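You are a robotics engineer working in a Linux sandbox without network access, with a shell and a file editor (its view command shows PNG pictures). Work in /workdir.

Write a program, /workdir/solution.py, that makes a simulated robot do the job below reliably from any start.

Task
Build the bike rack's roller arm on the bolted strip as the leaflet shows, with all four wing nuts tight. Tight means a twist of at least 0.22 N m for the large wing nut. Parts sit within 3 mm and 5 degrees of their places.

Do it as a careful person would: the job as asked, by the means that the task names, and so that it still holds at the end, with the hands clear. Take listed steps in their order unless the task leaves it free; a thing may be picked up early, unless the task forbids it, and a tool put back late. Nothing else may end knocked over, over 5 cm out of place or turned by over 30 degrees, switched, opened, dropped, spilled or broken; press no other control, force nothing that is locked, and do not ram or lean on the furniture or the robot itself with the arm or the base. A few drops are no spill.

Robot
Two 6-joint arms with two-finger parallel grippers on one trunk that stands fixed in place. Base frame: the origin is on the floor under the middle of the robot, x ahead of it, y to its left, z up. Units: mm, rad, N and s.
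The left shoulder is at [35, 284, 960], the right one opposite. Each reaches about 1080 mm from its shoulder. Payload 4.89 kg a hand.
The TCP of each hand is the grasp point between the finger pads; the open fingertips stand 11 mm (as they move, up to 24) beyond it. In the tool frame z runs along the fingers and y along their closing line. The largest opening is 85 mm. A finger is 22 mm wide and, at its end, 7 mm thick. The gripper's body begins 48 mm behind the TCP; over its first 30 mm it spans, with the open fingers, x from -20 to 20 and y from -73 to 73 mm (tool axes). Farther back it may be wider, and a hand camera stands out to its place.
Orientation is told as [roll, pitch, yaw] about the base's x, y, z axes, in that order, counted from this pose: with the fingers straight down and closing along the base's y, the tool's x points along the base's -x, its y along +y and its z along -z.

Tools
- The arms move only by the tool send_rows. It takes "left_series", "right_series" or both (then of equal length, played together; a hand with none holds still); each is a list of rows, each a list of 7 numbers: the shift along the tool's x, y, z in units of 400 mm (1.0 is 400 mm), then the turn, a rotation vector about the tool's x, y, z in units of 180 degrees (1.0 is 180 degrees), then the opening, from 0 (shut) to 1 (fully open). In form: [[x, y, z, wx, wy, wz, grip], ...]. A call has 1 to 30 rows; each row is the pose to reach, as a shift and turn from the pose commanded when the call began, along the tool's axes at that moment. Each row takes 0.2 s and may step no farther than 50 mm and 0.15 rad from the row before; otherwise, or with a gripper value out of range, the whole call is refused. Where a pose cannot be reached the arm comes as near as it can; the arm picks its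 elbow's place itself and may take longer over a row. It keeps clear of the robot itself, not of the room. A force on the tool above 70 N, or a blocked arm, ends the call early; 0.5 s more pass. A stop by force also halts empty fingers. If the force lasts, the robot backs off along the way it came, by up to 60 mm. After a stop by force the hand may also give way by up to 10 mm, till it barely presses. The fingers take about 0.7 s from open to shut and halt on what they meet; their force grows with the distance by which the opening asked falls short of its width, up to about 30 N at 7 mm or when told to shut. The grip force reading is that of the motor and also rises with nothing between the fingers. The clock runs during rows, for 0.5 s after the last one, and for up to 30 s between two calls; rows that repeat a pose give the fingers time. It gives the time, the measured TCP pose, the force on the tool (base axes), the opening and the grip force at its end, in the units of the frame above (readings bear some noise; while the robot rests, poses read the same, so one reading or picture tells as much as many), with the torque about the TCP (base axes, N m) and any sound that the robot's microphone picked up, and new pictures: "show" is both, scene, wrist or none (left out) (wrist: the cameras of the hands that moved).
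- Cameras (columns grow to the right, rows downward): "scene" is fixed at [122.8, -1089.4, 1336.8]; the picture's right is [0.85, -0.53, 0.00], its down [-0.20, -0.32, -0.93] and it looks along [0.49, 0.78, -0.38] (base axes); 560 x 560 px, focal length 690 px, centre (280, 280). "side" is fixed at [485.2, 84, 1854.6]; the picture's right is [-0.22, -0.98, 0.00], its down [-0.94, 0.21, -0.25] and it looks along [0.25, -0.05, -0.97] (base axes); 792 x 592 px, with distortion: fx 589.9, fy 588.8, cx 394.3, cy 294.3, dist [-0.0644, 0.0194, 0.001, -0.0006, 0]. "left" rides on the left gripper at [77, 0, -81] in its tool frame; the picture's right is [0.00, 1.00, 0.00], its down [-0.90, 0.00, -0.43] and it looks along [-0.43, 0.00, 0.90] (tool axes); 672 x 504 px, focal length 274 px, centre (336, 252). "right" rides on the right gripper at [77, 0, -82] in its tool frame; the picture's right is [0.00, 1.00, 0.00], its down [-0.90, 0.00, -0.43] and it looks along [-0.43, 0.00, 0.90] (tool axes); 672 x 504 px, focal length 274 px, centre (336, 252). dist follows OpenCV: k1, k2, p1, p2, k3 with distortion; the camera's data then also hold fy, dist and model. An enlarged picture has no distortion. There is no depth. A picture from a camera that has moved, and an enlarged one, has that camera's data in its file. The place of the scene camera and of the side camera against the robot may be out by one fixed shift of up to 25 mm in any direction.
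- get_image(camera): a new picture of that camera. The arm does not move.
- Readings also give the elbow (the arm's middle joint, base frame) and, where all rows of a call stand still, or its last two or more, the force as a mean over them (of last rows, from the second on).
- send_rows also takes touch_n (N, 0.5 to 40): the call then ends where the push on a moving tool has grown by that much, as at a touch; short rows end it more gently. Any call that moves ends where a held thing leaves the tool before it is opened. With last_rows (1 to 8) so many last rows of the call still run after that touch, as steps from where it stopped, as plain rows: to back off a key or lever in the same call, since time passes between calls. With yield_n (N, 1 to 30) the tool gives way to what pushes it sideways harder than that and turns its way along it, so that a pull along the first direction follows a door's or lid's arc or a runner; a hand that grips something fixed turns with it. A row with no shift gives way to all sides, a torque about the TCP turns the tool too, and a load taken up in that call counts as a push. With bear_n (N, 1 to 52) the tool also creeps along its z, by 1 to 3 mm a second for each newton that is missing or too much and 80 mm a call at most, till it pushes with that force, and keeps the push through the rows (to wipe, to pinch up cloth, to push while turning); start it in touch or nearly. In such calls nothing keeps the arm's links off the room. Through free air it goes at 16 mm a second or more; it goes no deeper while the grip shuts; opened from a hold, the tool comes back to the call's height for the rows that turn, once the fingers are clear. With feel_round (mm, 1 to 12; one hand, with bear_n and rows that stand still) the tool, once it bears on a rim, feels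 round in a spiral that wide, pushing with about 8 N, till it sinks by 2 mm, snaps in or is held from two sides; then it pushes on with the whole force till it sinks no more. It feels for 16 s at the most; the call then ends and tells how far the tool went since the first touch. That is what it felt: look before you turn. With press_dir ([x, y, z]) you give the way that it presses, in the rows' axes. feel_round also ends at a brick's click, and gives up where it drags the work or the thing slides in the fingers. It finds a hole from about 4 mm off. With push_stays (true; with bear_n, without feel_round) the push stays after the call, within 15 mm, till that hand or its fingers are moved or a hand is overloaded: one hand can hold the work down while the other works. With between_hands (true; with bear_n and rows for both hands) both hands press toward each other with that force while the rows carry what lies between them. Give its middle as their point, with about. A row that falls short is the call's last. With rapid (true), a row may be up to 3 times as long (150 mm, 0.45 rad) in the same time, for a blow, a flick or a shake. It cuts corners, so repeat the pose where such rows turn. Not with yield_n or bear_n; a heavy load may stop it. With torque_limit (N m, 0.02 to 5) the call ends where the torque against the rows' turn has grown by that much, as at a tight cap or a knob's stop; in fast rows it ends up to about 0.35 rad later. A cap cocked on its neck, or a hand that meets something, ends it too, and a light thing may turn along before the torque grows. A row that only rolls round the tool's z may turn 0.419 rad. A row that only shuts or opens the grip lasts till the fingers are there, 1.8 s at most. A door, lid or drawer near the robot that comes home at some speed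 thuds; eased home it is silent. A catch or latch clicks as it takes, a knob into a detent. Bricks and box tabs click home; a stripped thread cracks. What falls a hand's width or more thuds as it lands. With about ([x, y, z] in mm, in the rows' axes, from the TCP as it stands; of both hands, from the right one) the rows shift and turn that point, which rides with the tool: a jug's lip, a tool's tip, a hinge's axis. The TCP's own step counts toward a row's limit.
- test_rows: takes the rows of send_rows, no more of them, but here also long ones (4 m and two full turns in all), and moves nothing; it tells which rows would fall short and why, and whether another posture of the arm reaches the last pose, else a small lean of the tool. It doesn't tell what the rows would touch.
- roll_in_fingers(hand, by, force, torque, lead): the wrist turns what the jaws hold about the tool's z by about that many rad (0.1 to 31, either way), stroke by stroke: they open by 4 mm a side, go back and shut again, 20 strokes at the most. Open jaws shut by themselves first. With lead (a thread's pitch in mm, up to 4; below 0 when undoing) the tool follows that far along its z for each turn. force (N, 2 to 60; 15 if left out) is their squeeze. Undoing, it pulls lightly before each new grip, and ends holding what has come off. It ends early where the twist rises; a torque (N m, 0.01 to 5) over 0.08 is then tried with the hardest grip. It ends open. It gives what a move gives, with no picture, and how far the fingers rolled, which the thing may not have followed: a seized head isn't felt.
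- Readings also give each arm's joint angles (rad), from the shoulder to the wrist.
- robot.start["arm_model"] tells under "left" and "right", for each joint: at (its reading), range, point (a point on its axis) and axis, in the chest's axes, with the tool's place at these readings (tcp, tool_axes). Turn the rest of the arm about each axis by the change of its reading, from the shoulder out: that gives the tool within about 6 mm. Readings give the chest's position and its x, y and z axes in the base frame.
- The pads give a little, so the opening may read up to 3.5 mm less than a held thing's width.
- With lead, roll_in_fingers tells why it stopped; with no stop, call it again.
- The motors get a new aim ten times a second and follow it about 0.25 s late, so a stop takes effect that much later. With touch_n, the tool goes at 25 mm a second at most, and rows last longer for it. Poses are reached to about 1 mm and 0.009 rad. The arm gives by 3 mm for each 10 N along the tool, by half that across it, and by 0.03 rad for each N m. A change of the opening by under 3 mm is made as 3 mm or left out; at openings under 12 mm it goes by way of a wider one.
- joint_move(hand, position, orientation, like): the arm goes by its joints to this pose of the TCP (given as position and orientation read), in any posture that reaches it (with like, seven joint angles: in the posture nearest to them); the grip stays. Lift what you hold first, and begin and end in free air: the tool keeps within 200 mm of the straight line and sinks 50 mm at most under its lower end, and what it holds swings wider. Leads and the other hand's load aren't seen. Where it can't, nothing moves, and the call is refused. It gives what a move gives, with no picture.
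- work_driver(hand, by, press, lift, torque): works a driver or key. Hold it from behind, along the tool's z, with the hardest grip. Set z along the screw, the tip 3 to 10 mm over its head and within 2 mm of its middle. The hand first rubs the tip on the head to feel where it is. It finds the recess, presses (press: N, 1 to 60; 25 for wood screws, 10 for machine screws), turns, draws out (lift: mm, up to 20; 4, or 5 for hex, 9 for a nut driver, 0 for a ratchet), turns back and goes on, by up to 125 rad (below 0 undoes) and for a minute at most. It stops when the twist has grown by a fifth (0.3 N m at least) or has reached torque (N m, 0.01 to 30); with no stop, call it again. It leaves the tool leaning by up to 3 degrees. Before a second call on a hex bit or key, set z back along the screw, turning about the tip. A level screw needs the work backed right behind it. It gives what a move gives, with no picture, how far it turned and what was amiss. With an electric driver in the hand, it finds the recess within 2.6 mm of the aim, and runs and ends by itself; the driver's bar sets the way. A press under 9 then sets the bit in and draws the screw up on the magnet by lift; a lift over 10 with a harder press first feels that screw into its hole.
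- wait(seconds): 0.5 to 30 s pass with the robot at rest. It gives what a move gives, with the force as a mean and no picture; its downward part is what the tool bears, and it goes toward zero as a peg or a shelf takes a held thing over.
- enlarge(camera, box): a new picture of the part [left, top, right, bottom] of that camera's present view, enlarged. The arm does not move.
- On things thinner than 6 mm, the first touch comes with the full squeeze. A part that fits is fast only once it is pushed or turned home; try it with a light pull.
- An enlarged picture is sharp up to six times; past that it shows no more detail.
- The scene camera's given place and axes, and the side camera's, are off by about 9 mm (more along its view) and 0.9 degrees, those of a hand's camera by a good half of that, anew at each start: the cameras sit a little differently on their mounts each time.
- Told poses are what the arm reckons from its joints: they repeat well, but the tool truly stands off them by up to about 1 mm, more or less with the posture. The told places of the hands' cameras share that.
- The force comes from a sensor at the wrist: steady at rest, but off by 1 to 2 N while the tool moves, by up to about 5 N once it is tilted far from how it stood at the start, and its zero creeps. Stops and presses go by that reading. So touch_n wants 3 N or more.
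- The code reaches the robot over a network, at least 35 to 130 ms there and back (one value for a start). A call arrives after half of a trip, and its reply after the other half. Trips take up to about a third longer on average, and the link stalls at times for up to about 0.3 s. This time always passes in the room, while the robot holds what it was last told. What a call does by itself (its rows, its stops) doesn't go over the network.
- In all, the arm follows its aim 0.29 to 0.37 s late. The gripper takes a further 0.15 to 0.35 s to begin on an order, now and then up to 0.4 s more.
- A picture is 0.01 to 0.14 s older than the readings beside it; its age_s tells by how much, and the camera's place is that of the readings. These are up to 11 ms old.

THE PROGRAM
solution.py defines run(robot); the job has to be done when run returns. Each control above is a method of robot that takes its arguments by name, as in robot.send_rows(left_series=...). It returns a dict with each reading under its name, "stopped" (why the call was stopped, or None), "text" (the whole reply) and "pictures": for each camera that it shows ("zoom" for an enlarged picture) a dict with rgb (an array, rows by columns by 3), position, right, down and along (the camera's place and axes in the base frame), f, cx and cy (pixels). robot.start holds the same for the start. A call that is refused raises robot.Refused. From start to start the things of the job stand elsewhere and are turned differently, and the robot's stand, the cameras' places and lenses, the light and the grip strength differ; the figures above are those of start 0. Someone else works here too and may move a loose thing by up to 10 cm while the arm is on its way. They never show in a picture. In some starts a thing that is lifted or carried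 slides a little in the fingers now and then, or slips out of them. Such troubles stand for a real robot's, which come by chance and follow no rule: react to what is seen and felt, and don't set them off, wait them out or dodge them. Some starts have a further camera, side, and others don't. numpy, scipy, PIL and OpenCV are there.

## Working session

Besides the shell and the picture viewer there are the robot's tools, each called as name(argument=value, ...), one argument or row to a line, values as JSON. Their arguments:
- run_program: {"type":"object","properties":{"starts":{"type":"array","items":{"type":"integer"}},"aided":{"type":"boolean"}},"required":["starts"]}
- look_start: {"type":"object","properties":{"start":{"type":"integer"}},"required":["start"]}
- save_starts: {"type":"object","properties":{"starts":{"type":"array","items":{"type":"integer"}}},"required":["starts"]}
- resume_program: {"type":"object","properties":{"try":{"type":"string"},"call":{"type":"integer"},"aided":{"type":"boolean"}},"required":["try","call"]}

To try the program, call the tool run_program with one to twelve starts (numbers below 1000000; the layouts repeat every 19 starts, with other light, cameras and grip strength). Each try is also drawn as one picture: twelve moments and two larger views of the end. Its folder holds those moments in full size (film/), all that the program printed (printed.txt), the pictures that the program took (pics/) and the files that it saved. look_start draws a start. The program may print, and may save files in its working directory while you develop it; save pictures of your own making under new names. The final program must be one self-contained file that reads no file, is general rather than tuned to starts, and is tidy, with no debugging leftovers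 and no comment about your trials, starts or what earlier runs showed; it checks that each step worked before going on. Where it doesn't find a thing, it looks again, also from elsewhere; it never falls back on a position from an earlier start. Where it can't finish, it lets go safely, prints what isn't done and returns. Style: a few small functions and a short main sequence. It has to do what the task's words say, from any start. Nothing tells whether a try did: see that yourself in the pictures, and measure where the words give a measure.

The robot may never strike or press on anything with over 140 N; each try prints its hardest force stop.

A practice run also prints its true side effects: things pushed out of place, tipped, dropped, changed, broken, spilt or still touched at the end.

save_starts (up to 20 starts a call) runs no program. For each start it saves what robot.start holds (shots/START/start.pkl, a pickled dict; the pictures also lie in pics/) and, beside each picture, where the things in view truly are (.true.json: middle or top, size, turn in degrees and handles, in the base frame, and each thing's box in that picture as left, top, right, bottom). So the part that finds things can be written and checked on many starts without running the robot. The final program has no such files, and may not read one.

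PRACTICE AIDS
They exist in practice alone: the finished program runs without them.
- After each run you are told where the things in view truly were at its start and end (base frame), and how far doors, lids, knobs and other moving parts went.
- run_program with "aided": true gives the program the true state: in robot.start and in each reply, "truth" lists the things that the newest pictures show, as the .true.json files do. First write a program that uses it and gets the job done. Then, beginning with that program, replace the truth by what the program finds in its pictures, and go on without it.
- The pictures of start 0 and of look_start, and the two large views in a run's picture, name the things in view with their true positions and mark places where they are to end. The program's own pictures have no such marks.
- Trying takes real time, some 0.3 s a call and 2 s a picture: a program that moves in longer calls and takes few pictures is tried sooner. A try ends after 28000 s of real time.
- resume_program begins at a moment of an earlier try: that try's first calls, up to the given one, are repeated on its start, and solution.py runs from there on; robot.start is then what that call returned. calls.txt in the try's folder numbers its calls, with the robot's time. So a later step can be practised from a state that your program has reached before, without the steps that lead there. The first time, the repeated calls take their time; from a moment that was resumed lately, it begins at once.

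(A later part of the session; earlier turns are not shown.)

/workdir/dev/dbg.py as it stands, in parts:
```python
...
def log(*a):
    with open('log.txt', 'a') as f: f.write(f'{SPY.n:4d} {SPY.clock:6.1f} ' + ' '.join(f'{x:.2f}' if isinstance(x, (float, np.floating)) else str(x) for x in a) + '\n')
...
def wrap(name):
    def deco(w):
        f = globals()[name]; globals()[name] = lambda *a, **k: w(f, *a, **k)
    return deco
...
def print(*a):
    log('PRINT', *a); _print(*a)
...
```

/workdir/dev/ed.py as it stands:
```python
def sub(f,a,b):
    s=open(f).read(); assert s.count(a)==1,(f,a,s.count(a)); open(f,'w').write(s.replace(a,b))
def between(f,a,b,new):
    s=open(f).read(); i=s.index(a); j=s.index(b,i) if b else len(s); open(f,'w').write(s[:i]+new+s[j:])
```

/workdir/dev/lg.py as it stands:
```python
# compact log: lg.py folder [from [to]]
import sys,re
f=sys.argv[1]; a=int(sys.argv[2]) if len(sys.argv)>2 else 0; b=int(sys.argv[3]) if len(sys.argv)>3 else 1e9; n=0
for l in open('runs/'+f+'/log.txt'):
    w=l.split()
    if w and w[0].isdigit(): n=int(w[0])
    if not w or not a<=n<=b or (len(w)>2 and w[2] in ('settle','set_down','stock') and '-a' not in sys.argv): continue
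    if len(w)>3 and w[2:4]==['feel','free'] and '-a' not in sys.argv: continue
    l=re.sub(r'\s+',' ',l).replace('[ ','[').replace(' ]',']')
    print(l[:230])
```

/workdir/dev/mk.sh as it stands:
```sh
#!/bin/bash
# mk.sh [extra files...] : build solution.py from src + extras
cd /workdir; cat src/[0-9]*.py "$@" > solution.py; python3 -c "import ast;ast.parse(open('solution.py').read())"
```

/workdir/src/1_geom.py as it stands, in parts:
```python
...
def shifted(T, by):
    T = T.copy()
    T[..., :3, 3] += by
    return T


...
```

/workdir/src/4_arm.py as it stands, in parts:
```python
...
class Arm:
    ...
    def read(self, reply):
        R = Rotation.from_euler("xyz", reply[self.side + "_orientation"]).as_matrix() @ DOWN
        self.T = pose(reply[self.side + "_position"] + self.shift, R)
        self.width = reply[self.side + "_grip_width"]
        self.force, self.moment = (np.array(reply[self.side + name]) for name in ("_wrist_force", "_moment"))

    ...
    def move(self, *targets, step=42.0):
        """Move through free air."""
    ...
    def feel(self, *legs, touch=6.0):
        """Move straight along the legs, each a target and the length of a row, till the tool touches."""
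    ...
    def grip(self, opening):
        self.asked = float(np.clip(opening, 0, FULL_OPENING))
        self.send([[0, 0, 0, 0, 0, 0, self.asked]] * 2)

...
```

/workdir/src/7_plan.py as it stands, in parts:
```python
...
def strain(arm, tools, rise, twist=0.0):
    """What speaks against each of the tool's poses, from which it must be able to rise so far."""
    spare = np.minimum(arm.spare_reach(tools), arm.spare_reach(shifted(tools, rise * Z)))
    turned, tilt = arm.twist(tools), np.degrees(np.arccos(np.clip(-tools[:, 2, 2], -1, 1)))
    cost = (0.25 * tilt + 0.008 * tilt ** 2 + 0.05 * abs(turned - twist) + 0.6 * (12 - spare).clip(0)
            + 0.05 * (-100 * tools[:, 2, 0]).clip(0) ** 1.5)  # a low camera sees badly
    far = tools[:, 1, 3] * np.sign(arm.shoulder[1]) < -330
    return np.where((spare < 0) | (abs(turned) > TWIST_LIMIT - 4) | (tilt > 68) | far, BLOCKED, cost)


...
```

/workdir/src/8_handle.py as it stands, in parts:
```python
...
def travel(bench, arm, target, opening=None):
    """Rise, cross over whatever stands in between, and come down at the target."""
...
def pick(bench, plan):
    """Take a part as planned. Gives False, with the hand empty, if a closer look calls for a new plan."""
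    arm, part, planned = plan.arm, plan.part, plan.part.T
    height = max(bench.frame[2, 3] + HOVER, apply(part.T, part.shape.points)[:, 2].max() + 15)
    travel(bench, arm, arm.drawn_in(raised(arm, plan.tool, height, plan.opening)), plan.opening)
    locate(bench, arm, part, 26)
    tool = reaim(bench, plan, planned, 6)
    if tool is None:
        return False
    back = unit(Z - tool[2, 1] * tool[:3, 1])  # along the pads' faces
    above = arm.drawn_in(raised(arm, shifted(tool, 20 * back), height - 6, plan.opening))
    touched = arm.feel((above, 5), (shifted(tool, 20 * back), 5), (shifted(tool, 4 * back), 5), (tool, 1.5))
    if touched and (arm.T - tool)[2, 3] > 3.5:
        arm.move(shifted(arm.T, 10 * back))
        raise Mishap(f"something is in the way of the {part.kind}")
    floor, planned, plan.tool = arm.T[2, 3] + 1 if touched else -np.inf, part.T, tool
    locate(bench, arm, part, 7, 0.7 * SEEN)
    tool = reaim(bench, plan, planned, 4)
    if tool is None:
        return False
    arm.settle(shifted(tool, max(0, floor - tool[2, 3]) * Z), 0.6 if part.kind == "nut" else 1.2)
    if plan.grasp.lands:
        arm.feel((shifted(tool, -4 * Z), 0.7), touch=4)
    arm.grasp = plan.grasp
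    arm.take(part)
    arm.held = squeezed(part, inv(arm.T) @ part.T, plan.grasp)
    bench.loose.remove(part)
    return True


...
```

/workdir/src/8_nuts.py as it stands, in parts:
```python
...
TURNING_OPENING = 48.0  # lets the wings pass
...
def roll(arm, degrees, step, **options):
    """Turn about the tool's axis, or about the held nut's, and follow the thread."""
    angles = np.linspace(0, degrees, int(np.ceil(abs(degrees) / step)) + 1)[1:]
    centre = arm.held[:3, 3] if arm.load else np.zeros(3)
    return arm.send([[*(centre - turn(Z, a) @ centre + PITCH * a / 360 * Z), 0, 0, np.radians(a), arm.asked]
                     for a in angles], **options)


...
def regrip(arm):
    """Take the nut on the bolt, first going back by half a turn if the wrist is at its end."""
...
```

```bash
cd /workdir && python3 dev/lg.py 017_start7 14 27 -a | cut -c1-170; echo; python3 dev/lg.py 017_start7 69 84 -a | cut -c1-170 | tail -12; echo;  python3 dev/lg.py 017_start13 84 97 -a | cut -c1-170 | tail -10; echo; python3 dev/lg.py 017_start17 62 76 -a | cut -c1-170 | tail -11
```

```text
 14 18.9 stock 3.6s lacks ['spacer', 'nut'] clutter 1 co0.90 fo0.77 wa0.60 wa0.60 wa0.60 wa0.60 ro0.89 ro0.76 fl0.66 fl0.77/22 fl0.70 fl0.72 sp0.60 
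 14 18.9 stock 22.4s lacks ['nut'] clutter 12 co0.93 fo0.77 wa0.90 wa0.89 wa0.86 wa0.80 ro0.89 ro0.76 fl0.66 fl0.77/22 fl0.70 fl0.72 sp0.60 nu0.62 nu0.71 sp0.86 sp0.86 nu
 14 18.9 === seat 0 nut 
 14 18.9 pick nut right cost 153 tilt 16 twist -135 open 54 grasp pinch40L relay 
 18 54.8 locate nut 26 0.73 d[-0.5 -0.2 -2.6] a[4.1 -6.3 1.1] at [-196.5 -334.3 -4.1] r21 e7 
 19 59.7 feel free left [0.9 -0.4 0.3] F [-0.9 0.7 0.4] 
 20 59.7 locate nut 7 0.56 d[-0.3 0.3 2.1] a[-2.1 5.5 -3.1] at [-196.9 -334. -2.1] r19 e2 
 23 63.2 settle 3 [-0.3 -0.3 -0.8] 0.27 
 24 64.8 feel touch left [-0.4 0.3 2.4] F [-0.5 -1.1 0.8] 
 25 66.9 shut 40.30 F [-0.6 -1.2 3.2] 
 25 66.9 picked True w 40.30 of 39.80 
 25 66.9 set_down 
 27 79.3 SOUND heard: thud 
 27 79.3 PRINT the nut left the fingers 
 27 79.3 === seat 0 nut 
 27 79.3 pick nut right cost 139 tilt 0 twist -1 open 54 grasp pinch40 relay 

 73 185.3 feel free left [-0.3 -0.7 0.1] F [-0.9 0.2 0.9] 
 74 185.3 locate nut 7 0.79 d[0.3 0.1 -0.7] a[-0.5 0.8 -0.5] at [36.8 -261.9 8.1] r18 e1 
 77 188.8 settle 3 [-0.1 -0.2 0.3] 0.55 
 78 190.9 feel free left [-0.9 0.2 2.2] F [-1.6 -0.4 3.6] 
 79 193.1 shut 40.30 F [-1.8 1.1 5.8] 
 79 193.1 picked True w 40.30 of 39.80 
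 79 193.1 set_down 
 81 199.5 hold False tight 0.52 broad 0.62 d[-3.6 -0.1 1.5] a[-1. -4.7 3.8] w 40.30 
 81 199.5 PRINT there is no room for the nut 
 81 199.5 set_down 
 83 205.9 hold True tight 0.68 broad 0.70 d[-0. -0.1 0.3] a[-0.7 0.2 -0.1] w 40.30 
 84 210.9 feel free left [0.5 0.2 2.3] F [-1.4 -1.3 4.9] 

 89 220.0 feel free left [-0.6 0.1 -0.2] F [0.8 0.5 0.1] 
 90 220.0 locate nut 7 0.71 d[-0.1 0.1 0.1] a[-0.1 1.2 -0.9] at [-144.3 -355.7 8.5] r18 e0 
 92 222.6 settle 2 [-0.5 0.1 -0.2] 0.29 
 93 224.6 feel free left [0.7 -0.5 2.1] F [0.9 1.3 4.3] 
 94 226.8 shut 39.90 F [2.1 1.8 4.8] 
 94 226.8 picked True w 39.90 of 39.80 
 94 226.8 set_down 
 97 236.3 hold False tight 0.43 broad 0.52 d[-4.5 -0. 2.7] a[-1.4 -5. 2.7] w 39.90 
 97 236.3 PRINT there is no room for the nut 
 97 236.3 set_down 

 63 155.7 pick nut right cost 194 tilt 18 twist 142 open 50 grasp pinch40L relay 
 66 160.7 locate nut 26 0.70 d[-0.3 -0.2 0.3] a[-1.1 -0.7 0.5] at [-167.9 -316.1 8.3] r-18 e1 
 67 165.3 feel free left [0.9 0.3 -0.1] F [-0.3 0.5 -1.1] 
 68 165.3 locate nut 7 0.66 d[0. -0.3 0.5] a[0.9 0.6 -0.1] at [-167.9 -316.4 8.7] r-18 e-0 
 69 166.6 settle 1 [-0.2 -0.2 -0.1] 0.26 
 70 168.5 feel free left [-0. -0.3 -0.6] F [-0.8 0.5 -1.5] 
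 71 170.9 shut 40.50 F [-8.8 -2.5 -0.8] 
 71 170.9 picked True w 40.50 of 39.80 
 71 170.9 set_down 
 74 180.4 hold True tight 0.24 broad 0.41 d[0. 0. 0.] a[0. 0. 0.] w 40.50 
 75 185.1 feel touch left [0.3 -0.4 5.3] F [-0.1 2. 2.1] 
```

```bash
cd /workdir && python3 - <<'EOF'
exec(open('dev/ed.py').read())
sub('src/7_plan.py','(tilt > 68)','(tilt > 75)')
sub('src/8_handle.py','''    if plan.grasp.lands:
        arm.feel((shifted(tool, -4 * Z), 0.7), touch=4)
''','''    if plan.grasp.lands and not arm.feel((shifted(tool, -4 * Z), 0.7), touch=4) and (tool - arm.T)[2, 3] > 3.3:
        arm.move(tool)
''')
EOF
sed -n 24,30p runs/017_start7/calls.txt | cut -c1-200; OMP_NUM_THREADS=1 timeout 300 python3 dev/p4.py 016_start{13,14} | cut -c1-150; cat > dev/x2.py <<'EOF'

# experiment: after the job, overturn one outer and one inner nut to see what the thread bears
@wrap('clear_hands')
def _(f, b):
    if len(b.screwed) == 4 and STRIPTEST:
        for arm, tool in b.screwed[:2]:
            log('=== seat 21 strip'); travel(b, arm, shifted(tool, 30 * Z), TURNING_OPENING); arm.feel((tool, 4))
            for k in range(25): regrip(arm); roll(arm, 3, 3)
            arm.grip(TURNING_OPENING)
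    f(b)
STRIPTEST = True
EOF
bash dev/mk.sh dev/dbg.py dev/x2.py
```

```text
24 64.8 s send_rows
25 66.9 s send_rows
26 73.3 s send_rows
27 79.3 s send_rows
28 81.3 s send_rows
29 87.4 s send_rows
30 87.5 s enlarge
016_start13
   at [-146. -358.    9.] r0 e-0 h139: r136/t0P w40 g0 roll-0>t66 n24 
   at [ -70. -362.    8.] r-18 e-1 h37: r191/t14P w40 g22L roll14>t67 n24 
   at [-153. -251.    8.] r-1 e1 h-121: r137/t0P w40 g0 roll-0>t65 n24 
   at [-196.  -82.   -0.] r0 e-62 h-172: l329/t50P w12 g28 roll50>t12 n90 r139/t0P w40 g0 roll0>t66 n24 
3s
016_start14
   at [-158.  -51.    8.] r19 e-2 h173: r219/t15P w40 g36L roll-15>t68 n24 
   at [-108. -336.    8.] r2 e1 h-164: r138/t0P w40 g0 roll0>t65 n24 
   at [ -45. -360.    8.] r20 e-0 h28: r225/t16Po10 w40 g30L roll-16>t66 n24 
   at [-145. -447.    8.] r17 e-0 h128: r161/t13P w40 g9L roll-13>t67 n24 
2s
```

run_program(
  starts=[7,10,13,14,17,5],
)

```text
start 7: the program ran to its end; ended at 303 s after 139 calls; force stops 0; side effects: none; picture: runs/018_start7/film.png
truly, at the start (base frame, mm): tyre flange middle [693.0, 453.0, 753.0], turned -172.0 degrees; tyre flange middle [809.0, 374.0, 756.0], turned -73.0 degrees; oiled roller middle [876.0, 198.0, 782.0], turned 96.0 degrees; tyre flange middle [765.0, 289.0, 756.0], turned -46.0 degrees; tyre flange middle [676.0, 104.0, 756.0], turned -136.0 degrees; oiled roller middle [694.0, 222.0, 782.0], turned -145.0 degrees; short spacer middle [905.0, -245.0, 767.0], turned -90.0 degrees; short spacer middle [894.0, -370.0, 767.0], turned -113.0 degrees; short spacer middle [752.0, -313.0, 767.0], turned -88.0 degrees; short spacer middle [932.0, -307.0, 767.0], turned 52.0 degrees; tyre fork middle [892.0, 315.0, 771.0], turned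 -90.0 degrees; cover strip middle [920.0, -15.0, 771.0], turned -90.0 degrees; wide washer middle [820.0, -250.0, 765.0], turned -90.0 degrees; wide washer middle [820.0, -305.0, 765.0], turned -90.0 degrees; wide washer middle [820.0, -360.0, 765.0], turned -90.0 degrees; wide washer middle [820.0, -415.0, 765.0], turned -90.0 degrees
truly, at the end (base frame, mm): tyre flange middle [819.0, -156.0, 771.0], turned 93.0 degrees; tyre flange middle [820.0, 127.0, 839.0], turned -100.0 degrees; oiled roller middle [820.0, -156.0, 805.0], turned -171.0 degrees; tyre flange middle [784.0, -77.0, 765.0], turned 76.0 degrees; tyre flange middle [820.0, 127.0, 771.0], turned -134.0 degrees; oiled roller middle [821.0, 127.0, 805.0], turned -158.0 degrees; short spacer middle [905.0, -245.0, 767.0], turned -90.0 degrees; short spacer middle [894.0, -370.0, 767.0], turned -113.0 degrees; short spacer middle [752.0, -313.0, 767.0], turned -88.0 degrees; short spacer middle [932.0, -307.0, 767.0], turned 52.0 degrees; tyre fork middle [892.0, 315.0, 771.0], turned -90.0 degrees; cover strip middle [920.0, -15.0, 771.0], turned -90.0 degrees; wide washer middle [820.0, -250.0, 765.0], turned -90.0 degrees; wide washer middle [820.0, -305.0, 765.0], turned -90.0 degrees; wide washer middle [820.0, -360.0, 765.0], turned -90.0 degrees; wide washer middle [820.0, -415.0, 765.0], turned -90.0 degrees
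Trying again: the roller is not where it was.
Trying again: the flange left the fingers.
Trying again: no flange can be taken.
Trying again: no flange can be taken.
Trying again: no flange can be taken.
Not done: no flange could be put on. Still to do: flange, spacer, spacer, fork, spacer, spacer, cover, washer, washer, washer, washer, nut, nut, nut, nut.

start 10: the program ran to its end; ended at 1633 s after 700 calls; force stops 0; side effects: none; picture: runs/018_start10/film.png
truly, at the start (base frame, mm): tyre flange middle [751.0, 414.0, 756.0], turned -117.0 degrees; tyre flange middle [920.0, 433.0, 756.0], turned 150.0 degrees; oiled roller middle [795.0, 64.0, 782.0], turned 36.0 degrees; tyre flange middle [706.0, 310.0, 756.0], turned 18.0 degrees; tyre flange middle [838.0, 292.0, 756.0], turned 25.0 degrees; oiled roller middle [737.0, 185.0, 782.0], turned -96.0 degrees; short spacer middle [918.0, -246.0, 767.0], turned -108.0 degrees; short spacer middle [918.0, -366.0, 767.0], turned -17.0 degrees; short spacer middle [992.0, -293.0, 767.0], turned -78.0 degrees; short spacer middle [955.0, -431.0, 767.0], turned -90.0 degrees; tyre fork middle [942.0, 315.0, 771.0], turned -90.0 degrees; cover strip middle [970.0, -15.0, 771.0], turned -90.0 degrees; wide washer middle [870.0, -250.0, 765.0], turned -90.0 degrees; wide washer middle [870.0, -305.0, 765.0], turned -90.0 degrees; wide washer middle [870.0, -360.0, 765.0], turned -90.0 degrees; wide washer middle [870.0, -415.0, 765.0], turned -90.0 degrees
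truly, at the end (base frame, mm): tyre flange middle [871.0, 126.0, 771.0], turned -148.0 degrees; tyre flange middle [871.0, 126.0, 839.0], turned 119.0 degrees; oiled roller middle [871.0, 126.0, 805.0], turned 44.0 degrees; tyre flange middle [870.0, -157.0, 771.0], turned 95.0 degrees; tyre flange middle [870.0, -157.0, 839.0], turned 119.0 degrees; oiled roller middle [871.0, -157.0, 805.0], turned -116.0 degrees; short spacer middle [869.0, 29.0, 828.0], turned 180.0 degrees; short spacer middle [870.0, 31.0, 782.0], turned -136.0 degrees; short spacer middle [869.0, -60.0, 828.0], turned -46.0 degrees; short spacer middle [870.0, -60.0, 782.0], turned -92.0 degrees; tyre fork middle [837.0, -16.0, 805.0], turned -90.0 degrees; cover strip middle [869.0, -16.0, 851.0], turned -90.0 degrees; wide washer middle [869.0, -156.0, 860.0], turned -179.0 degrees; wide washer middle [870.0, 29.0, 860.0], turned -180.0 degrees; wide washer middle [869.0, -60.0, 860.0], turned -72.0 degrees; wide washer middle [870.0, 126.0, 860.0], turned 165.0 degrees
Trying again: the flange is not where it was.
The roller arm is built and its wing nuts are tight.
CRASH

start 13: the program ran to its end; ended at 1522 s after 687 calls; force stops 0; side effects: none; picture: runs/018_start13/film.png
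truly, at the start (base frame, mm): tyre flange middle [561.0, 48.0, 756.0], turned 111.0 degrees; tyre flange middle [714.0, 289.0, 756.0], turned 75.0 degrees; oiled roller middle [659.0, 175.0, 782.0], turned 126.0 degrees; tyre flange middle [556.0, 321.0, 756.0], turned 33.0 degrees; tyre flange middle [533.0, 143.0, 755.0], turned -171.0 degrees; oiled roller middle [794.0, 182.0, 782.0], turned 4.0 degrees; short spacer middle [805.0, -245.0, 767.0], turned -90.0 degrees; short spacer middle [622.0, -293.0, 767.0], turned 178.0 degrees; short spacer middle [790.0, -343.0, 767.0], turned -76.0 degrees; short spacer middle [656.0, -456.0, 767.0], turned -77.0 degrees; tyre fork middle [792.0, 315.0, 771.0], turned -90.0 degrees; cover strip middle [820.0, -15.0, 771.0], turned -90.0 degrees; wide washer middle [720.0, -250.0, 765.0], turned -90.0 degrees; wide washer middle [720.0, -305.0, 765.0], turned -90.0 degrees; wide washer middle [720.0, -360.0, 765.0], turned -90.0 degrees; wide washer middle [720.0, -415.0, 765.0], turned -90.0 degrees
truly, at the end (base frame, mm): tyre flange middle [721.0, 128.0, 839.0], turned 120.0 degrees; tyre flange middle [721.0, 127.0, 771.0], turned 59.0 degrees; oiled roller middle [721.0, 128.0, 805.0], turned 121.0 degrees; tyre flange middle [720.0, -156.0, 771.0], turned 3.0 degrees; tyre flange middle [720.0, -155.0, 839.0], turned 156.0 degrees; oiled roller middle [719.0, -156.0, 805.0], turned -13.0 degrees; short spacer middle [719.0, 31.0, 782.0], turned -45.0 degrees; short spacer middle [720.0, -59.0, 782.0], turned 178.0 degrees; short spacer middle [720.0, -58.0, 828.0], turned -90.0 degrees; short spacer middle [719.0, 31.0, 828.0], turned 0.0 degrees; tyre fork middle [686.0, -13.0, 805.0], turned -90.0 degrees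; cover strip middle [720.0, -15.0, 851.0], turned -90.0 degrees; wide washer middle [719.0, -155.0, 860.0], turned -16.0 degrees; wide washer middle [720.0, 127.0, 860.0], turned -50.0 degrees; wide washer middle [719.0, -59.0, 860.0], turned -93.0 degrees; wide washer middle [720.0, 31.0, 860.0], turned -64.0 degrees
Trying again: the flange is not where it was.
The roller arm is built and its wing nuts are tight.
CRASH

start 14: the program ran to its end; ended at 1516 s after 722 calls; force stops 0; side effects: none; picture: runs/018_start14/film.png
truly, at the start (base frame, mm): tyre flange middle [630.0, 303.0, 752.0], turned -70.0 degrees; tyre flange middle [724.0, 260.0, 756.0], turned -173.0 degrees; oiled roller middle [760.0, -86.0, 782.0], turned 53.0 degrees; tyre flange middle [654.0, -50.0, 756.0], turned 175.0 degrees; tyre flange middle [810.0, 131.0, 756.0], turned 89.0 degrees; oiled roller middle [717.0, 62.0, 782.0], turned -5.0 degrees; short spacer middle [968.0, -448.0, 763.0], turned -11.0 degrees; short spacer middle [800.0, -617.0, 767.0], turned -80.0 degrees; short spacer middle [905.0, -457.0, 767.0], turned -90.0 degrees; short spacer middle [869.0, -572.0, 767.0], turned -11.0 degrees; tyre fork middle [892.0, 165.0, 771.0], turned -90.0 degrees; cover strip middle [920.0, -165.0, 771.0], turned -90.0 degrees; wide washer middle [820.0, -400.0, 765.0], turned -90.0 degrees; wide washer middle [820.0, -455.0, 765.0], turned -90.0 degrees; wide washer middle [820.0, -510.0, 765.0], turned -90.0 degrees; wide washer middle [820.0, -565.0, 765.0], turned -90.0 degrees
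truly, at the end (base frame, mm): tyre flange middle [820.0, -306.0, 839.0], turned 11.0 degrees; tyre flange middle [819.0, -306.0, 771.0], turned 154.0 degrees; oiled roller middle [821.0, -23.0, 805.0], turned 61.0 degrees; tyre flange middle [820.0, -23.0, 771.0], turned -174.0 degrees; tyre flange middle [820.0, -23.0, 839.0], turned 91.0 degrees; oiled roller middle [821.0, -306.0, 805.0], turned -42.0 degrees; short spacer middle [820.0, -210.0, 828.0], turned 88.0 degrees; short spacer middle [820.0, -120.0, 782.0], turned -45.0 degrees; short spacer middle [820.0, -120.0, 828.0], turned -90.0 degrees; short spacer middle [820.0, -211.0, 782.0], turned 2.0 degrees; tyre fork middle [788.0, -166.0, 805.0], turned -90.0 degrees; cover strip middle [819.0, -164.0, 851.0], turned -90.0 degrees; wide washer middle [820.0, -306.0, 860.0], turned 178.0 degrees; wide washer middle [821.0, -210.0, 860.0], turned -91.0 degrees; wide washer middle [821.0, -23.0, 860.0], turned -73.0 degrees; wide washer middle [819.0, -120.0, 860.0], turned -72.0 degrees
Trying again: the flange is not where it was.
Trying again: the nut could not be lined up with its bolt.
The roller arm is built and its wing nuts are tight.
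CRASH

start 17: the program ran to its end; ended at 1519 s after 676 calls; force stops 0; side effects: none; picture: runs/018_start17/film.png
truly, at the start (base frame, mm): tyre flange middle [869.0, 271.0, 756.0], turned -74.0 degrees; tyre flange middle [692.0, 223.0, 756.0], turned 44.0 degrees; oiled roller middle [692.0, 52.0, 782.0], turned -27.0 degrees; tyre flange middle [668.0, 145.0, 756.0], turned -169.0 degrees; tyre flange middle [653.0, -121.0, 756.0], turned -159.0 degrees; oiled roller middle [752.0, 17.0, 782.0], turned 99.0 degrees; short spacer middle [745.0, -380.0, 767.0], turned -4.0 degrees; short spacer middle [934.0, -523.0, 767.0], turned -26.0 degrees; short spacer middle [767.0, -538.0, 767.0], turned 103.0 degrees; short spacer middle [871.0, -490.0, 767.0], turned 63.0 degrees; tyre fork middle [892.0, 165.0, 771.0], turned -90.0 degrees; cover strip middle [920.0, -165.0, 771.0], turned -90.0 degrees; wide washer middle [820.0, -400.0, 765.0], turned -90.0 degrees; wide washer middle [820.0, -455.0, 765.0], turned -90.0 degrees; wide washer middle [820.0, -510.0, 765.0], turned -90.0 degrees; wide washer middle [820.0, -565.0, 765.0], turned -90.0 degrees
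truly, at the end (base frame, mm): tyre flange middle [820.0, -24.0, 839.0], turned -44.0 degrees; tyre flange middle [819.0, -306.0, 839.0], turned 91.0 degrees; oiled roller middle [821.0, -24.0, 805.0], turned -47.0 degrees; tyre flange middle [820.0, -306.0, 771.0], turned 165.0 degrees; tyre flange middle [821.0, -23.0, 771.0], turned -154.0 degrees; oiled roller middle [820.0, -306.0, 805.0], turned 81.0 degrees; short spacer middle [821.0, -209.0, 828.0], turned 0.0 degrees; short spacer middle [821.0, -120.0, 782.0], turned 0.0 degrees; short spacer middle [821.0, -120.0, 828.0], turned 134.0 degrees; short spacer middle [820.0, -210.0, 782.0], turned 89.0 degrees; tyre fork middle [788.0, -165.0, 805.0], turned -90.0 degrees; cover strip middle [820.0, -166.0, 851.0], turned -90.0 degrees; wide washer middle [819.0, -210.0, 860.0], turned -120.0 degrees; wide washer middle [820.0, -120.0, 860.0], turned -88.0 degrees; wide washer middle [820.0, -24.0, 860.0], turned -70.0 degrees; wide washer middle [819.0, -306.0, 860.0], turned -1.0 degrees
Trying again: the flange is not where it was.
Not done: the arm fell short. Still to do: checking the wing nuts.
CRASH

start 5: the program ran to its end; ended at 1532 s after 683 calls; force stops 0; side effects: none; picture: runs/018_start5/film.png
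truly, at the start (base frame, mm): tyre flange middle [499.0, 384.0, 756.0], turned 123.0 degrees; tyre flange middle [528.0, 81.0, 756.0], turned -171.0 degrees; oiled roller middle [649.0, 167.0, 782.0], turned 37.0 degrees; tyre flange middle [674.0, 358.0, 756.0], turned -166.0 degrees; tyre flange middle [523.0, 284.0, 756.0], turned 11.0 degrees; oiled roller middle [614.0, 98.0, 782.0], turned 26.0 degrees; short spacer middle [510.0, -184.0, 767.0], turned -59.0 degrees; short spacer middle [801.0, -414.0, 767.0], turned -45.0 degrees; short spacer middle [523.0, -476.0, 767.0], turned 87.0 degrees; short spacer middle [587.0, -492.0, 767.0], turned 56.0 degrees; tyre fork middle [742.0, 265.0, 771.0], turned -90.0 degrees; cover strip middle [770.0, -65.0, 771.0], turned -90.0 degrees; wide washer middle [670.0, -300.0, 765.0], turned -90.0 degrees; wide washer middle [670.0, -355.0, 765.0], turned -90.0 degrees; wide washer middle [670.0, -410.0, 765.0], turned -90.0 degrees; wide washer middle [670.0, -465.0, 765.0], turned -90.0 degrees
truly, at the end (base frame, mm): tyre flange middle [670.0, 77.0, 771.0], turned 88.0 degrees; tyre flange middle [670.0, 76.0, 839.0], turned 175.0 degrees; oiled roller middle [670.0, -206.0, 805.0], turned -28.0 degrees; tyre flange middle [669.0, -206.0, 839.0], turned 180.0 degrees; tyre flange middle [670.0, -207.0, 771.0], turned -13.0 degrees; oiled roller middle [671.0, 77.0, 805.0], turned 19.0 degrees; short spacer middle [670.0, -20.0, 828.0], turned -45.0 degrees; short spacer middle [670.0, -20.0, 782.0], turned -1.0 degrees; short spacer middle [669.0, -110.0, 828.0], turned 90.0 degrees; short spacer middle [669.0, -110.0, 782.0], turned 89.0 degrees; tyre fork middle [637.0, -65.0, 805.0], turned -90.0 degrees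; cover strip middle [670.0, -65.0, 851.0], turned -90.0 degrees; wide washer middle [669.0, -207.0, 860.0], turned -178.0 degrees; wide washer middle [669.0, -110.0, 860.0], turned -92.0 degrees; wide washer middle [670.0, 76.0, 860.0], turned -72.0 degrees; wide washer middle [670.0, -20.0, 860.0], turned -71.0 degrees
The roller arm is built and its wing nuts are tight.
CRASH
```

```bash
cd /workdir
python3 dev/sum.py runs/018_start{10,17} | cut -c1-330; for s in 10 13 14 17 5; do grep -A30 Traceback runs/018_start$s/log.txt | grep -v "^  " | tail -3 | cut -c1-200; grep -h "SOUND\|STOP \|REFUSED" runs/018_start$s/log.txt | cut -c1-200; done
```

```text
runs/018_start10 * * 
0fl@14/20 Lflt0 l.62 l.12 <the flange is not where it was.> * Lflt1 l.62 l.74 w-0.7 h.80 b.86 s.83 
1fl@40/97 Rflt14 l.73 l.69 w-0.4 h.85 b.80 T50.7 s.90 
2ro@59/145 Lrot1 l.64 l.63 w+0.2 h.68 b.74 s.70 
3ro@77/184 Rrot1 l.71 l.67 w+0.2 h.58 b.81 T2.7 s.71 
4fl@95/227 Lflt0 l.77 l.78 w-1.7 h.80 b.77 s.86 
5fl@111/263 Lflt30 l.87 l.89 w-0.1 h.95 b.80 s.91 
6sp@126/293 Rspt15 l.82 l.77 w-0.2 h.74 b.72 s.85 
7sp@145/342 Rspt0 l.83 l.83 w-0.2 h.84 b.86 s.86 
8fo@162/380 Lfot8 l.80 l.81 w+0.5 h.80 b.67 s.47 
9sp@179/419 Rspt15 l.83 l.78 w-0.2 h.76 b.76 s.87 
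10sp@196/459 Rspt15 l.83 l.80 w-0.2 h.81 b.72 s.84 
11co@211/488 Rcot42 l.86 l.86 w+1.2 h.75 b.62 s.84 
12wa@226/515 Rwat31 l.98 l.96 w-1.3 h.98 b.61 s.99 
13wa@243/552 Rwat15 l.75 l.80 w+0.0 h.77 b.86 s.90 
14wa@258/583 Rwat0 l.78 l.81 w-1.3 h.77 b.86 T8.9 s.82 
15wa@275/613 Rwat0 l.89 l.78 w-1.3 h.78 b.83 s.81 
16nu@291/642 Lnut0R40 l.72r18e-0 replan Rnut0R40 l.72r19e0 replan Rnut12R40 l.81r-18e2 replan Lnut14R40L l.74r18e-1 l.75 T2.4 w+0.2 h.70 T4.7 l.72r-0e89 Lnut1 l.76r1e89 l.80 w+0.3 h.77 b.78 stop [T 3.0deg M0.41] 
17nu@367/871 Rnut15R40L l.71r19e0 l.76 w+0.2 h.61 T3.9 l.75r0e90 Lnut0 l.71r-1e89 l.74 w+0.3 h.78 b.81 stop [T 41.7deg M0.35] 
18nu@461/1088 Rnut12R40 l.81r-18e1 replan Rnut19R40L l.82r-18e2 l.78 T2.5 w+0.2 h.82 T4.1 l.69r0e89 Rnut1 l.74r1e89 l.76 w+0.3 h.77 b.74 T1.9 stop [T 49.1deg M0.34] 
19nu@555/1301 Rnut18R12 l.77r-18e1 l.80 w-0.5 h.84 T4.6 l.84r-18e0 Rnut19R40L l.72r-18e0 l.75 w+0.5 h.48! h.62 l.77r-0e90 Rnut0 l.77r-1e89 l.74 w+0.3 h.75 b.79 T2.5 stop [T 39.9deg M0.33] 
20tr@657/1534 [T 1.2deg M0.55] 
20tr@665/1556 [T 0.6deg M0.39] 
20tr@671/1568 [T 6.9deg M0.34] 
20tr@683/1593 [T 1.7deg M0.36] <The roller arm is built and its wing n> 
21st@689/1604 END
runs/018_start17 * * 
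0fl@14/18 Rflt1 l.72 l.11 <the flange is not where it was.> * Rflt2 l.72 l.79 w-0.7 h.76 b.83 s.81 
1fl@43/101 Rflt3 l.66 l.75 w-0.7 h.78 b.83 s.84 
2ro@58/132 Rrot1 l.70 l.67 w+0.2 h.67 b.82 s.61 
3ro@75/164 Rrot1 l.69 l.64 w+0.2 h.63 b.72 s.66 
4fl@90/192 Lflt0 l.70 l.77 w+0.0 h.80 b.72 s.83 
5fl@107/229 Rflt2 l.57 l.73 w+0.0 h.78 b.73 s.84 
6sp@126/271 Rspt0 l.81 l.79 w-0.3 h.78 b.71 s.75 
7sp@142/303 Rspt0 l.81 l.81 w-0.3 h.79 b.76 s.77 
8fo@158/334 Lfot24 l.83 l.77 w+0.8 h.78 b.58 s.57 
9sp@174/372 Rspt1 l.80 l.83 w-0.3 h.78 b.72 s.78 
10sp@191/411 Rspt2 l.82 l.81 w-0.3 h.79 b.79 s.79 
11co@203/436 Rcot3 l.97 l.84 w+0.4 h.76 b.47 s.85 
12wa@218/464 Rwat0 l.75 l.79 w-1.2 h.71 b.77 s.81 
13wa@234/494 Rwat0 l.69 l.79 w+0.1 h.72 b.80 s.79 
14wa@250/522 Rwat0 l.71 l.80 w-0.5 h.73 b.81 s.75 
15wa@266/547 Rwat0 l.61 l.67 w-1.2 h.74 b.79 s.77 
16nu@281/575 Rnut14R40L l.74r17e-0 l.67 T2.1 w+0.3 h.68 T4.8 l.67r1e89 Lnut1 l.73r-1e89 l.70 w+0.2 h.75 b.83 stop [T 3.9deg M0.37] 
17nu@345/760 Rnut12R40 l.71r-19e-1 replan Rnut12R40 l.73r-19e1 replan Rnut15R40L l.73r-18e1 l.65 T2.4 w+0.3 h.47 T2.1 l.70r1e89 Rnut1 l.70r-1e89 l.67 w+0.2 h.71 b.69 T1.6 stop [T 63.8deg M0.35] 
18nu@453/1006 Rnut15R40L l.73r-17e1 l.69 T2.3 w+0.3 h.56 T4.3 l.66r1e89 Rnut1 l.67r-1e89 l.66 w+0.2 h.72 b.74 T2. stop [T 53.9deg M0.35] 
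19nu@546/1218 Rnut45R12 l.73r-2e-30 replan Rnut30R12 l.73r-1e-28 l.82 w-0.5 h.75 T5.8 l.83r18e1 Rnut14R40L l.73r18e0 l.71 T2. w+0.3 h.57 T5. l.66r-1e89 Rnut1 l.65r1e89 l.64 w+0.2 h.72 b.77 stop [T 63.1deg M0.38] 
20tr@655/1462 [T 1.7deg M0.60] 
20tr@663/1485 <Not done: the arm fell short. Still to> 
21st@665/1494 END
<run_path>.Mishap: the nut is not on its bolt

 700 1632.9 END
<run_path>.Mishap: the nut is not on its bolt

 687 1522.3 END
<run_path>.Mishap: the nut is not on its bolt

 722 1515.9 END
<run_path>.Mishap: the nut is not on its bolt

 676 1519.4 END
<run_path>.Mishap: the nut is not on its bolt

 683 1531.8 END
```

```bash
cd /workdir && python3 dev/lg.py 018_start10 640 700 | cut -c1-130 | head -60; python3 dev/lg.py 018_start17 655 680 | cut -c1-130 | head -24
```

```text
 640 1517.6 roll 1 - tw -74.8 [-0.1 -141. 136.7] F [0. 0. 0.] M 0.19 w 16.00 
 641 1518.5 roll 1 - tw -76.1 [-0.1 -141. 136.7] F [0.4 -0.1 0.1] M 0.20 w 16.00 
 642 1519.4 roll 1 - tw -77.2 [-0.1 -141. 136.7] F [0.1 0.2 0.4] M 0.21 w 16.00 
 643 1520.4 roll 1 - tw -77.9 [-0.1 -141. 136.7] F [-0.1 0. 0.8] M 0.18 w 16.00 
 644 1521.3 roll 1 - tw -79.3 [-0.1 -141. 136.7] F [0.6 -0.4 0.] M 0.22 w 16.00 
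 645 1522.3 roll 1 - tw -80.4 [-0.1 -141. 136.7] F [0.2 -0.3 0.1] M 0.24 w 16.00 
 646 1523.2 roll 1 - tw -81.3 [-0.1 -141. 136.7] F [0.2 -0.2 0.4] M 0.24 w 16.00 
 647 1524.2 roll 1 - tw -82.4 [-0.1 -141. 136.7] F [-0.1 -0.1 0.2] M 0.25 w 16.00 
 648 1525.1 roll 1 - tw -83.3 [-0.1 -141. 136.7] F [0.1 -0.6 0.6] M 0.25 w 16.00 
 649 1526.1 roll 1 - tw -84.4 [-0.1 -141. 136.7] F [-0.4 0. 0.8] M 0.26 w 16.00 
 650 1527.0 roll 1 - tw -85.4 [-0.1 -141. 136.7] F [0.4 -0.1 -0.1] M 0.28 w 16.00 
 651 1528.0 roll 1 - tw -86.2 [-0.1 -141. 136.7] F [0.3 -0.1 0.] M 0.29 w 16.00 
 652 1528.9 roll 1 - tw -87.2 [-0.1 -141. 136.7] F [0.3 -0.8 -0.1] M 0.25 w 16.00 
 653 1529.8 roll 1 - tw -88.3 [-0.1 -141. 136.7] F [0.1 -0.6 0.] M 0.27 w 16.00 
 654 1530.8 roll 1 - tw -89.3 [-0.1 -141. 136.7] F [0.3 -0.4 0.2] M 0.29 w 16.00 
 655 1531.7 roll 1 - tw -90.3 [-0.1 -141. 136.7] F [-0.1 -0.5 0.6] M 0.28 w 16.00 
 656 1532.7 roll 1 - tw -91.2 [-0.1 -141.1 136.7] F [0.3 -0.7 0.2] M 0.33 w 16.00 
 656 1532.7 tighten True by 39.9 calls 29 M 0.33 zero -0.04 
 657 1534.5 === seat 20 try [-3.8 140.5 135.7] 
 664 1554.7 roll 2 - tw -144.6 [-4.1 140.7 135.9] F [-2.2 0.6 2.] M 0.55 w 16.30 
 664 1554.7 tighten True by 1.2 calls 2 M 0.55 zero -0.01 
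 665 1556.5 === seat 20 try [-1.9 44. 136.9] 
 670 1566.4 roll 2 - tw -78.2 [-1.8 43.7 137.] F [-0.1 -1.6 1.6] M 0.39 w 16.30 
 670 1566.4 tighten True by 0.6 calls 2 M 0.39 zero -0.01 
 671 1568.2 === seat 20 try [-1.5 -45.5 135.] 
 677 1586.9 roll 2 - tw -67.2 [-1.6 -45.1 134.4] F [0.2 0. 0.7] M 0.27 w 16.00 
 678 1587.8 roll 1 - tw -68.4 [-1.6 -45.1 134.4] F [0.2 -0.6 0.3] M 0.26 w 16.00 
 679 1588.8 roll 1 - tw -69.1 [-1.6 -45.1 134.4] F [0.3 -0.1 0.] M 0.30 w 16.00 
 680 1589.8 roll 1 - tw -70.2 [-1.6 -45.1 134.4] F [0.2 -0.3 0.] M 0.30 w 16.00 
 681 1590.7 roll 1 - tw -71.2 [-1.7 -45.1 134.4] F [0.1 -0.2 0.4] M 0.31 w 16.00 
 682 1591.6 roll 1 - tw -72.3 [-1.7 -45.1 134.4] F [0.8 0.1 0.8] M 0.34 w 16.00 
 682 1591.6 tighten True by 6.9 calls 7 M 0.34 zero -0.02 
 683 1593.2 === seat 20 try [-0.1 -141. 136.7] 
 688 1602.2 roll 2 - tw -93.5 [-0.4 -141.3 136.3] F [-0.1 -0.4 0.1] M 0.36 w 16.00 
 688 1602.2 tighten True by 1.7 calls 2 M 0.36 zero 0.00 
 689 1603.8 PRINT The roller arm is built and its wing nuts are tight. 
 689 1603.8 === seat 21 strip 
 696 1624.7 roll 3 - tw -145.2 [-3.2 141. 136.3] F [-2.3 1.1 1.] M 0.69 w 16.30 
 697 1625.9 roll 3 - tw -147.5 [-3.6 140.9 136.2] F [-2.6 0.8 1.7] M 1.08 w 17.60 
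 698 1626.9 roll 3 - tw -150.2 [-3.5 140.9 136.1] F [-3.2 0.9 0.7] M 1.22 w 18.90 
 700 1632.9 Traceback (most recent call last): 
 File "solution.py", line 1710, in run 
 try: _run(SPY) 
 ~~~~^^^^^ 
 File "solution.py", line 1590, in run 
 clear_hands(bench) 
 ~~~~~~~~~~~^^^^^^^ 
 File "solution.py", line 1634, in <lambda> 
 f = globals()[name]; globals()[name] = lambda *a, **k: w(f, *a, **k) 
 ~^^^^^^^^^^^^ 
 File "solution.py", line 1740, in _ 
 for k in range(25): regrip(arm); roll(arm, 3, 3) 
 ~~~~~~^^^^^ 
 File "solution.py", line 1479, in regrip 
 raise Mishap("the nut is not on its bolt") 
<run_path>.Mishap: the nut is not on its bolt 
 700 1632.9 END 
 655 1462.1 === seat 20 try [0.6 141.4 135.8] 
 662 1483.0 roll 3 - tw -148.4 [0.7 142. 135.7] F [-0.4 4. 1.4] M 0.60 w 16.00 
 662 1483.0 tighten True by 1.7 calls 2 M 0.60 zero 0.02 
 663 1485.2 === seat 20 try [-0.2 44.1 136.2] 
 665 1494.5 PRINT Not done: the arm fell short. Still to do: checking the wing nuts. 
 665 1494.5 === seat 21 strip 
 671 1509.0 roll 3 - tw -148.5 [0.9 142. 136.4] F [1.5 2.5 0.1] M 0.57 w 16.00 
 672 1509.9 roll 3 - tw -150.6 [1. 142. 136.3] F [0.3 0.1 1.] M 1.16 w 16.70 
 674 1515.2 roll 3 - tw 26.9 [0.1 141.4 135.9] F [0.5 -1.4 0.3] M 1.46 w 18.00 
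 675 1517.0 roll 3 - tw 24.2 [0.2 141.2 135.8] F [-1.2 0.4 0.5] M 1.72 w 19.70 
 676 1519.4 Traceback (most recent call last): 
 File "solution.py", line 1710, in run 
 try: _run(SPY) 
 ~~~~^^^^^ 
 File "solution.py", line 1590, in run 
 clear_hands(bench) 
 ~~~~~~~~~~~^^^^^^^ 
 File "solution.py", line 1634, in <lambda> 
 f = globals()[name]; globals()[name] = lambda *a, **k: w(f, *a, **k) 
 ~^^^^^^^^^^^^ 
 File "solution.py", line 1740, in _ 
 for k in range(25): regrip(arm); roll(arm, 3, 3) 
 ~~~~~~^^^^^ 
 File "solution.py", line 1479, in regrip 
```

```bash
cd /workdir && cat > dev/nt.py <<'EOF'
# per nut: total degrees turned till the stop, then the tightening
import sys,re
for f in sys.argv[1:]:
    out=[]; tot=0; tw=None
    for l in open(f+'/log.txt'):
        w=l.split()
        if len(w)<3: continue
        if w[2]=='===': tot=0; tw=None; kind=w[5]
        elif w[2]=='roll' and float(w[3])>5:
            t=float(w[6]); a=float(w[3])
            if w[4]=='STOPPED': a=(tw if tw>-150 else tw+180)-t; out.append(f'| {tot+a:.0f} z{re.findall(r"[-0-9.]+",l.split("[")[1])[2]} M{w[-3]} w{w[-1]}')
            tot+=a; tw=t
        elif w[2]=='tighten': out.append(f'{"+" if kind=="nut" else "; "}{w[5]}={w[9]}')
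    print(f[5:],' '.join(out))
EOF
python3 dev/nt.py runs/018_start{10,13,14,17,5}; python3 dev/lg.py 018_start5 | grep -A28 "seat 16" | tail -20 | cut -c1-110;  python3 dev/lg.py 018_start5 | grep -B5 -A2 "STOPPED" | head -9 | cut -c1-110
```

```text
018_start10 | 2281 z135.6 M-0.07 w16.00 +3.0=0.41 | 2168 z136.9 M-0.11 w15.70 +41.7=0.35 | 2160 z135.2 M-0.10 w15.70 +49.1=0.34 | 2186 z136.8 M-0.12 w15.70 +39.9=0.33 ; 1.2=0.55 ; 0.6=0.39 ; 6.9=0.34 ; 1.7=0.36
018_start13 | 2278 z136.1 M-0.10 w15.50 +5.2=0.40 | 2142 z137.1 M-0.07 w16.80 +67.5=0.37 | 2160 z137. M-0.08 w15.50 +49.2=0.37 | 2185 z137.3 M-0.06 w15.50 +45.4=0.37 ; 0.4=0.54 ; 1.6=0.39 ; 9.4=0.39 ; 1.1=0.44
018_start14 | 2280 z137.9 M-0.05 w15.60 +4.0=0.37 | 2168 z136.7 M-0.11 w15.60 +38.4=0.34 | 2168 z136.6 M-0.12 w15.60 +44.2=0.37 | 2184 z135.9 M-0.08 w15.60 +38.3=0.36 ; 0.1=0.53 ; 0.7=0.34 ; 10.3=0.38 ; 8.0=0.43
018_start17 | 2279 z135.7 M-0.20 w15.60 +3.9=0.37 | 2144 z136.2 M-0.09 w16.70 +63.8=0.35 | 2154 z136.4 M-0.10 w16.70 +53.9=0.35 | 2164 z136.8 M-0.08 w16.70 +63.1=0.38 ; 1.7=0.60
018_start5 | 2279 z136.8 M-0.12 w15.60 +-175.0=0.61 | 2152 z136.4 M-0.03 w16.70 +58.9=0.39 | 2142 z137.4 M-0.06 w16.70 +69.8=0.41 | 2171 z136.8 M-0.07 w16.70 +52.0=0.40 ; -0.1=0.70 ; 1.6=0.44 ; 3.9=0.42 ; 1.7=0.40
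 322 686.0 started held [-0.3 -0. 28.3] tilt 1.06 
 328 698.9 roll 180 - tw -160.2 [-0.3 141.6 142.3] F [0. -0.1 -0.3] M 0.08 w 16.70 
 330 705.7 roll 180 - tw -160.1 [-0.1 141.6 141.8] F [-0.2 0.3 0.] M 0.05 w 16.70 
 332 714.5 roll 180 - tw -160.0 [-0.1 141.7 141.3] F [0.1 -0.4 -0.2] M 0.06 w 16.70 
 334 721.9 roll 180 - tw -159.9 [-0.2 141.7 140.9] F [0.3 -0.2 1.] M 0.06 w 16.70 
 336 728.9 roll 180 - tw -159.8 [-0.2 141.8 140.3] F [-0.9 0. 0.6] M 0.06 w 16.70 
 338 737.1 roll 180 - tw -159.7 [0.2 141.8 139.5] F [-0.2 -0.4 0.9] M 0.07 w 16.70 
 340 745.1 roll 180 - tw -159.9 [0.3 141.8 139.2] F [-0.7 0. 0.4] M 0.06 w 16.70 
 342 752.7 roll 180 - tw -160.0 [-0. 142. 138.] F [0. 0.5 0.5] M 0.04 w 16.70 
 344 760.1 roll 180 - tw -159.8 [0.1 142. 137.7] F [-0.3 -0.5 1.4] M 0.07 w 16.70 
 346 771.5 roll 90 - tw -70.2 [0.1 141.9 137.7] F [-0.3 0.1 0.6] M 0.09 w 16.70 
 347 778.3 roll 90 - tw -159.6 [-0. 141.7 137.2] F [0. -0.2 1.] M 0.06 w 16.70 
 349 793.5 roll 90 - tw -69.8 [-0.1 141.9 137.2] F [-0.3 -0.5 2.6] M 0.06 w 16.70 
 350 800.4 roll 90 STOPPED tw -147.8 [0.1 141.9 136.8] F [-0.3 -0.1 0.1] M -0.12 w 15.60 
 351 801.4 roll 3 - tw -150.0 [0.1 142. 136.8] F [0.8 -0.5 0.2] M 0.28 w 16.00 
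 352 802.4 roll 1 - tw -150.8 [0.1 142. 136.8] F [0.5 -0.7 0.] M 0.31 w 16.00 
 354 807.5 roll 3 - tw 27.2 [0.1 142. 137.1] F [0.2 -1.2 0.4] M 0.61 w 16.00 
 354 807.5 tighten True by -175.0 calls 4 M 0.61 zero 0.01 
 355 809.7 === seat 17 nut [45. 109.] cpu 40 
 355 809.7 pick nut right cost 141 tilt 0 twist 96 open 54 grasp pinch40 relay 
 342 752.7 roll 180 - tw -160.0 [-0. 142. 138.] F [0. 0.5 0.5] M 0.04 w 16.70 
 344 760.1 roll 180 - tw -159.8 [0.1 142. 137.7] F [-0.3 -0.5 1.4] M 0.07 w 16.70 
 346 771.5 roll 90 - tw -70.2 [0.1 141.9 137.7] F [-0.3 0.1 0.6] M 0.09 w 16.70 
 347 778.3 roll 90 - tw -159.6 [-0. 141.7 137.2] F [0. -0.2 1.] M 0.06 w 16.70 
 349 793.5 roll 90 - tw -69.8 [-0.1 141.9 137.2] F [-0.3 -0.5 2.6] M 0.06 w 16.70 
 350 800.4 roll 90 STOPPED tw -147.8 [0.1 141.9 136.8] F [-0.3 -0.1 0.1] M -0.12 w 15.60 
 351 801.4 roll 3 - tw -150.0 [0.1 142. 136.8] F [0.8 -0.5 0.2] M 0.28 w 16.00 
 352 802.4 roll 1 - tw -150.8 [0.1 142. 136.8] F [0.5 -0.7 0.] M 0.31 w 16.00 
--
```

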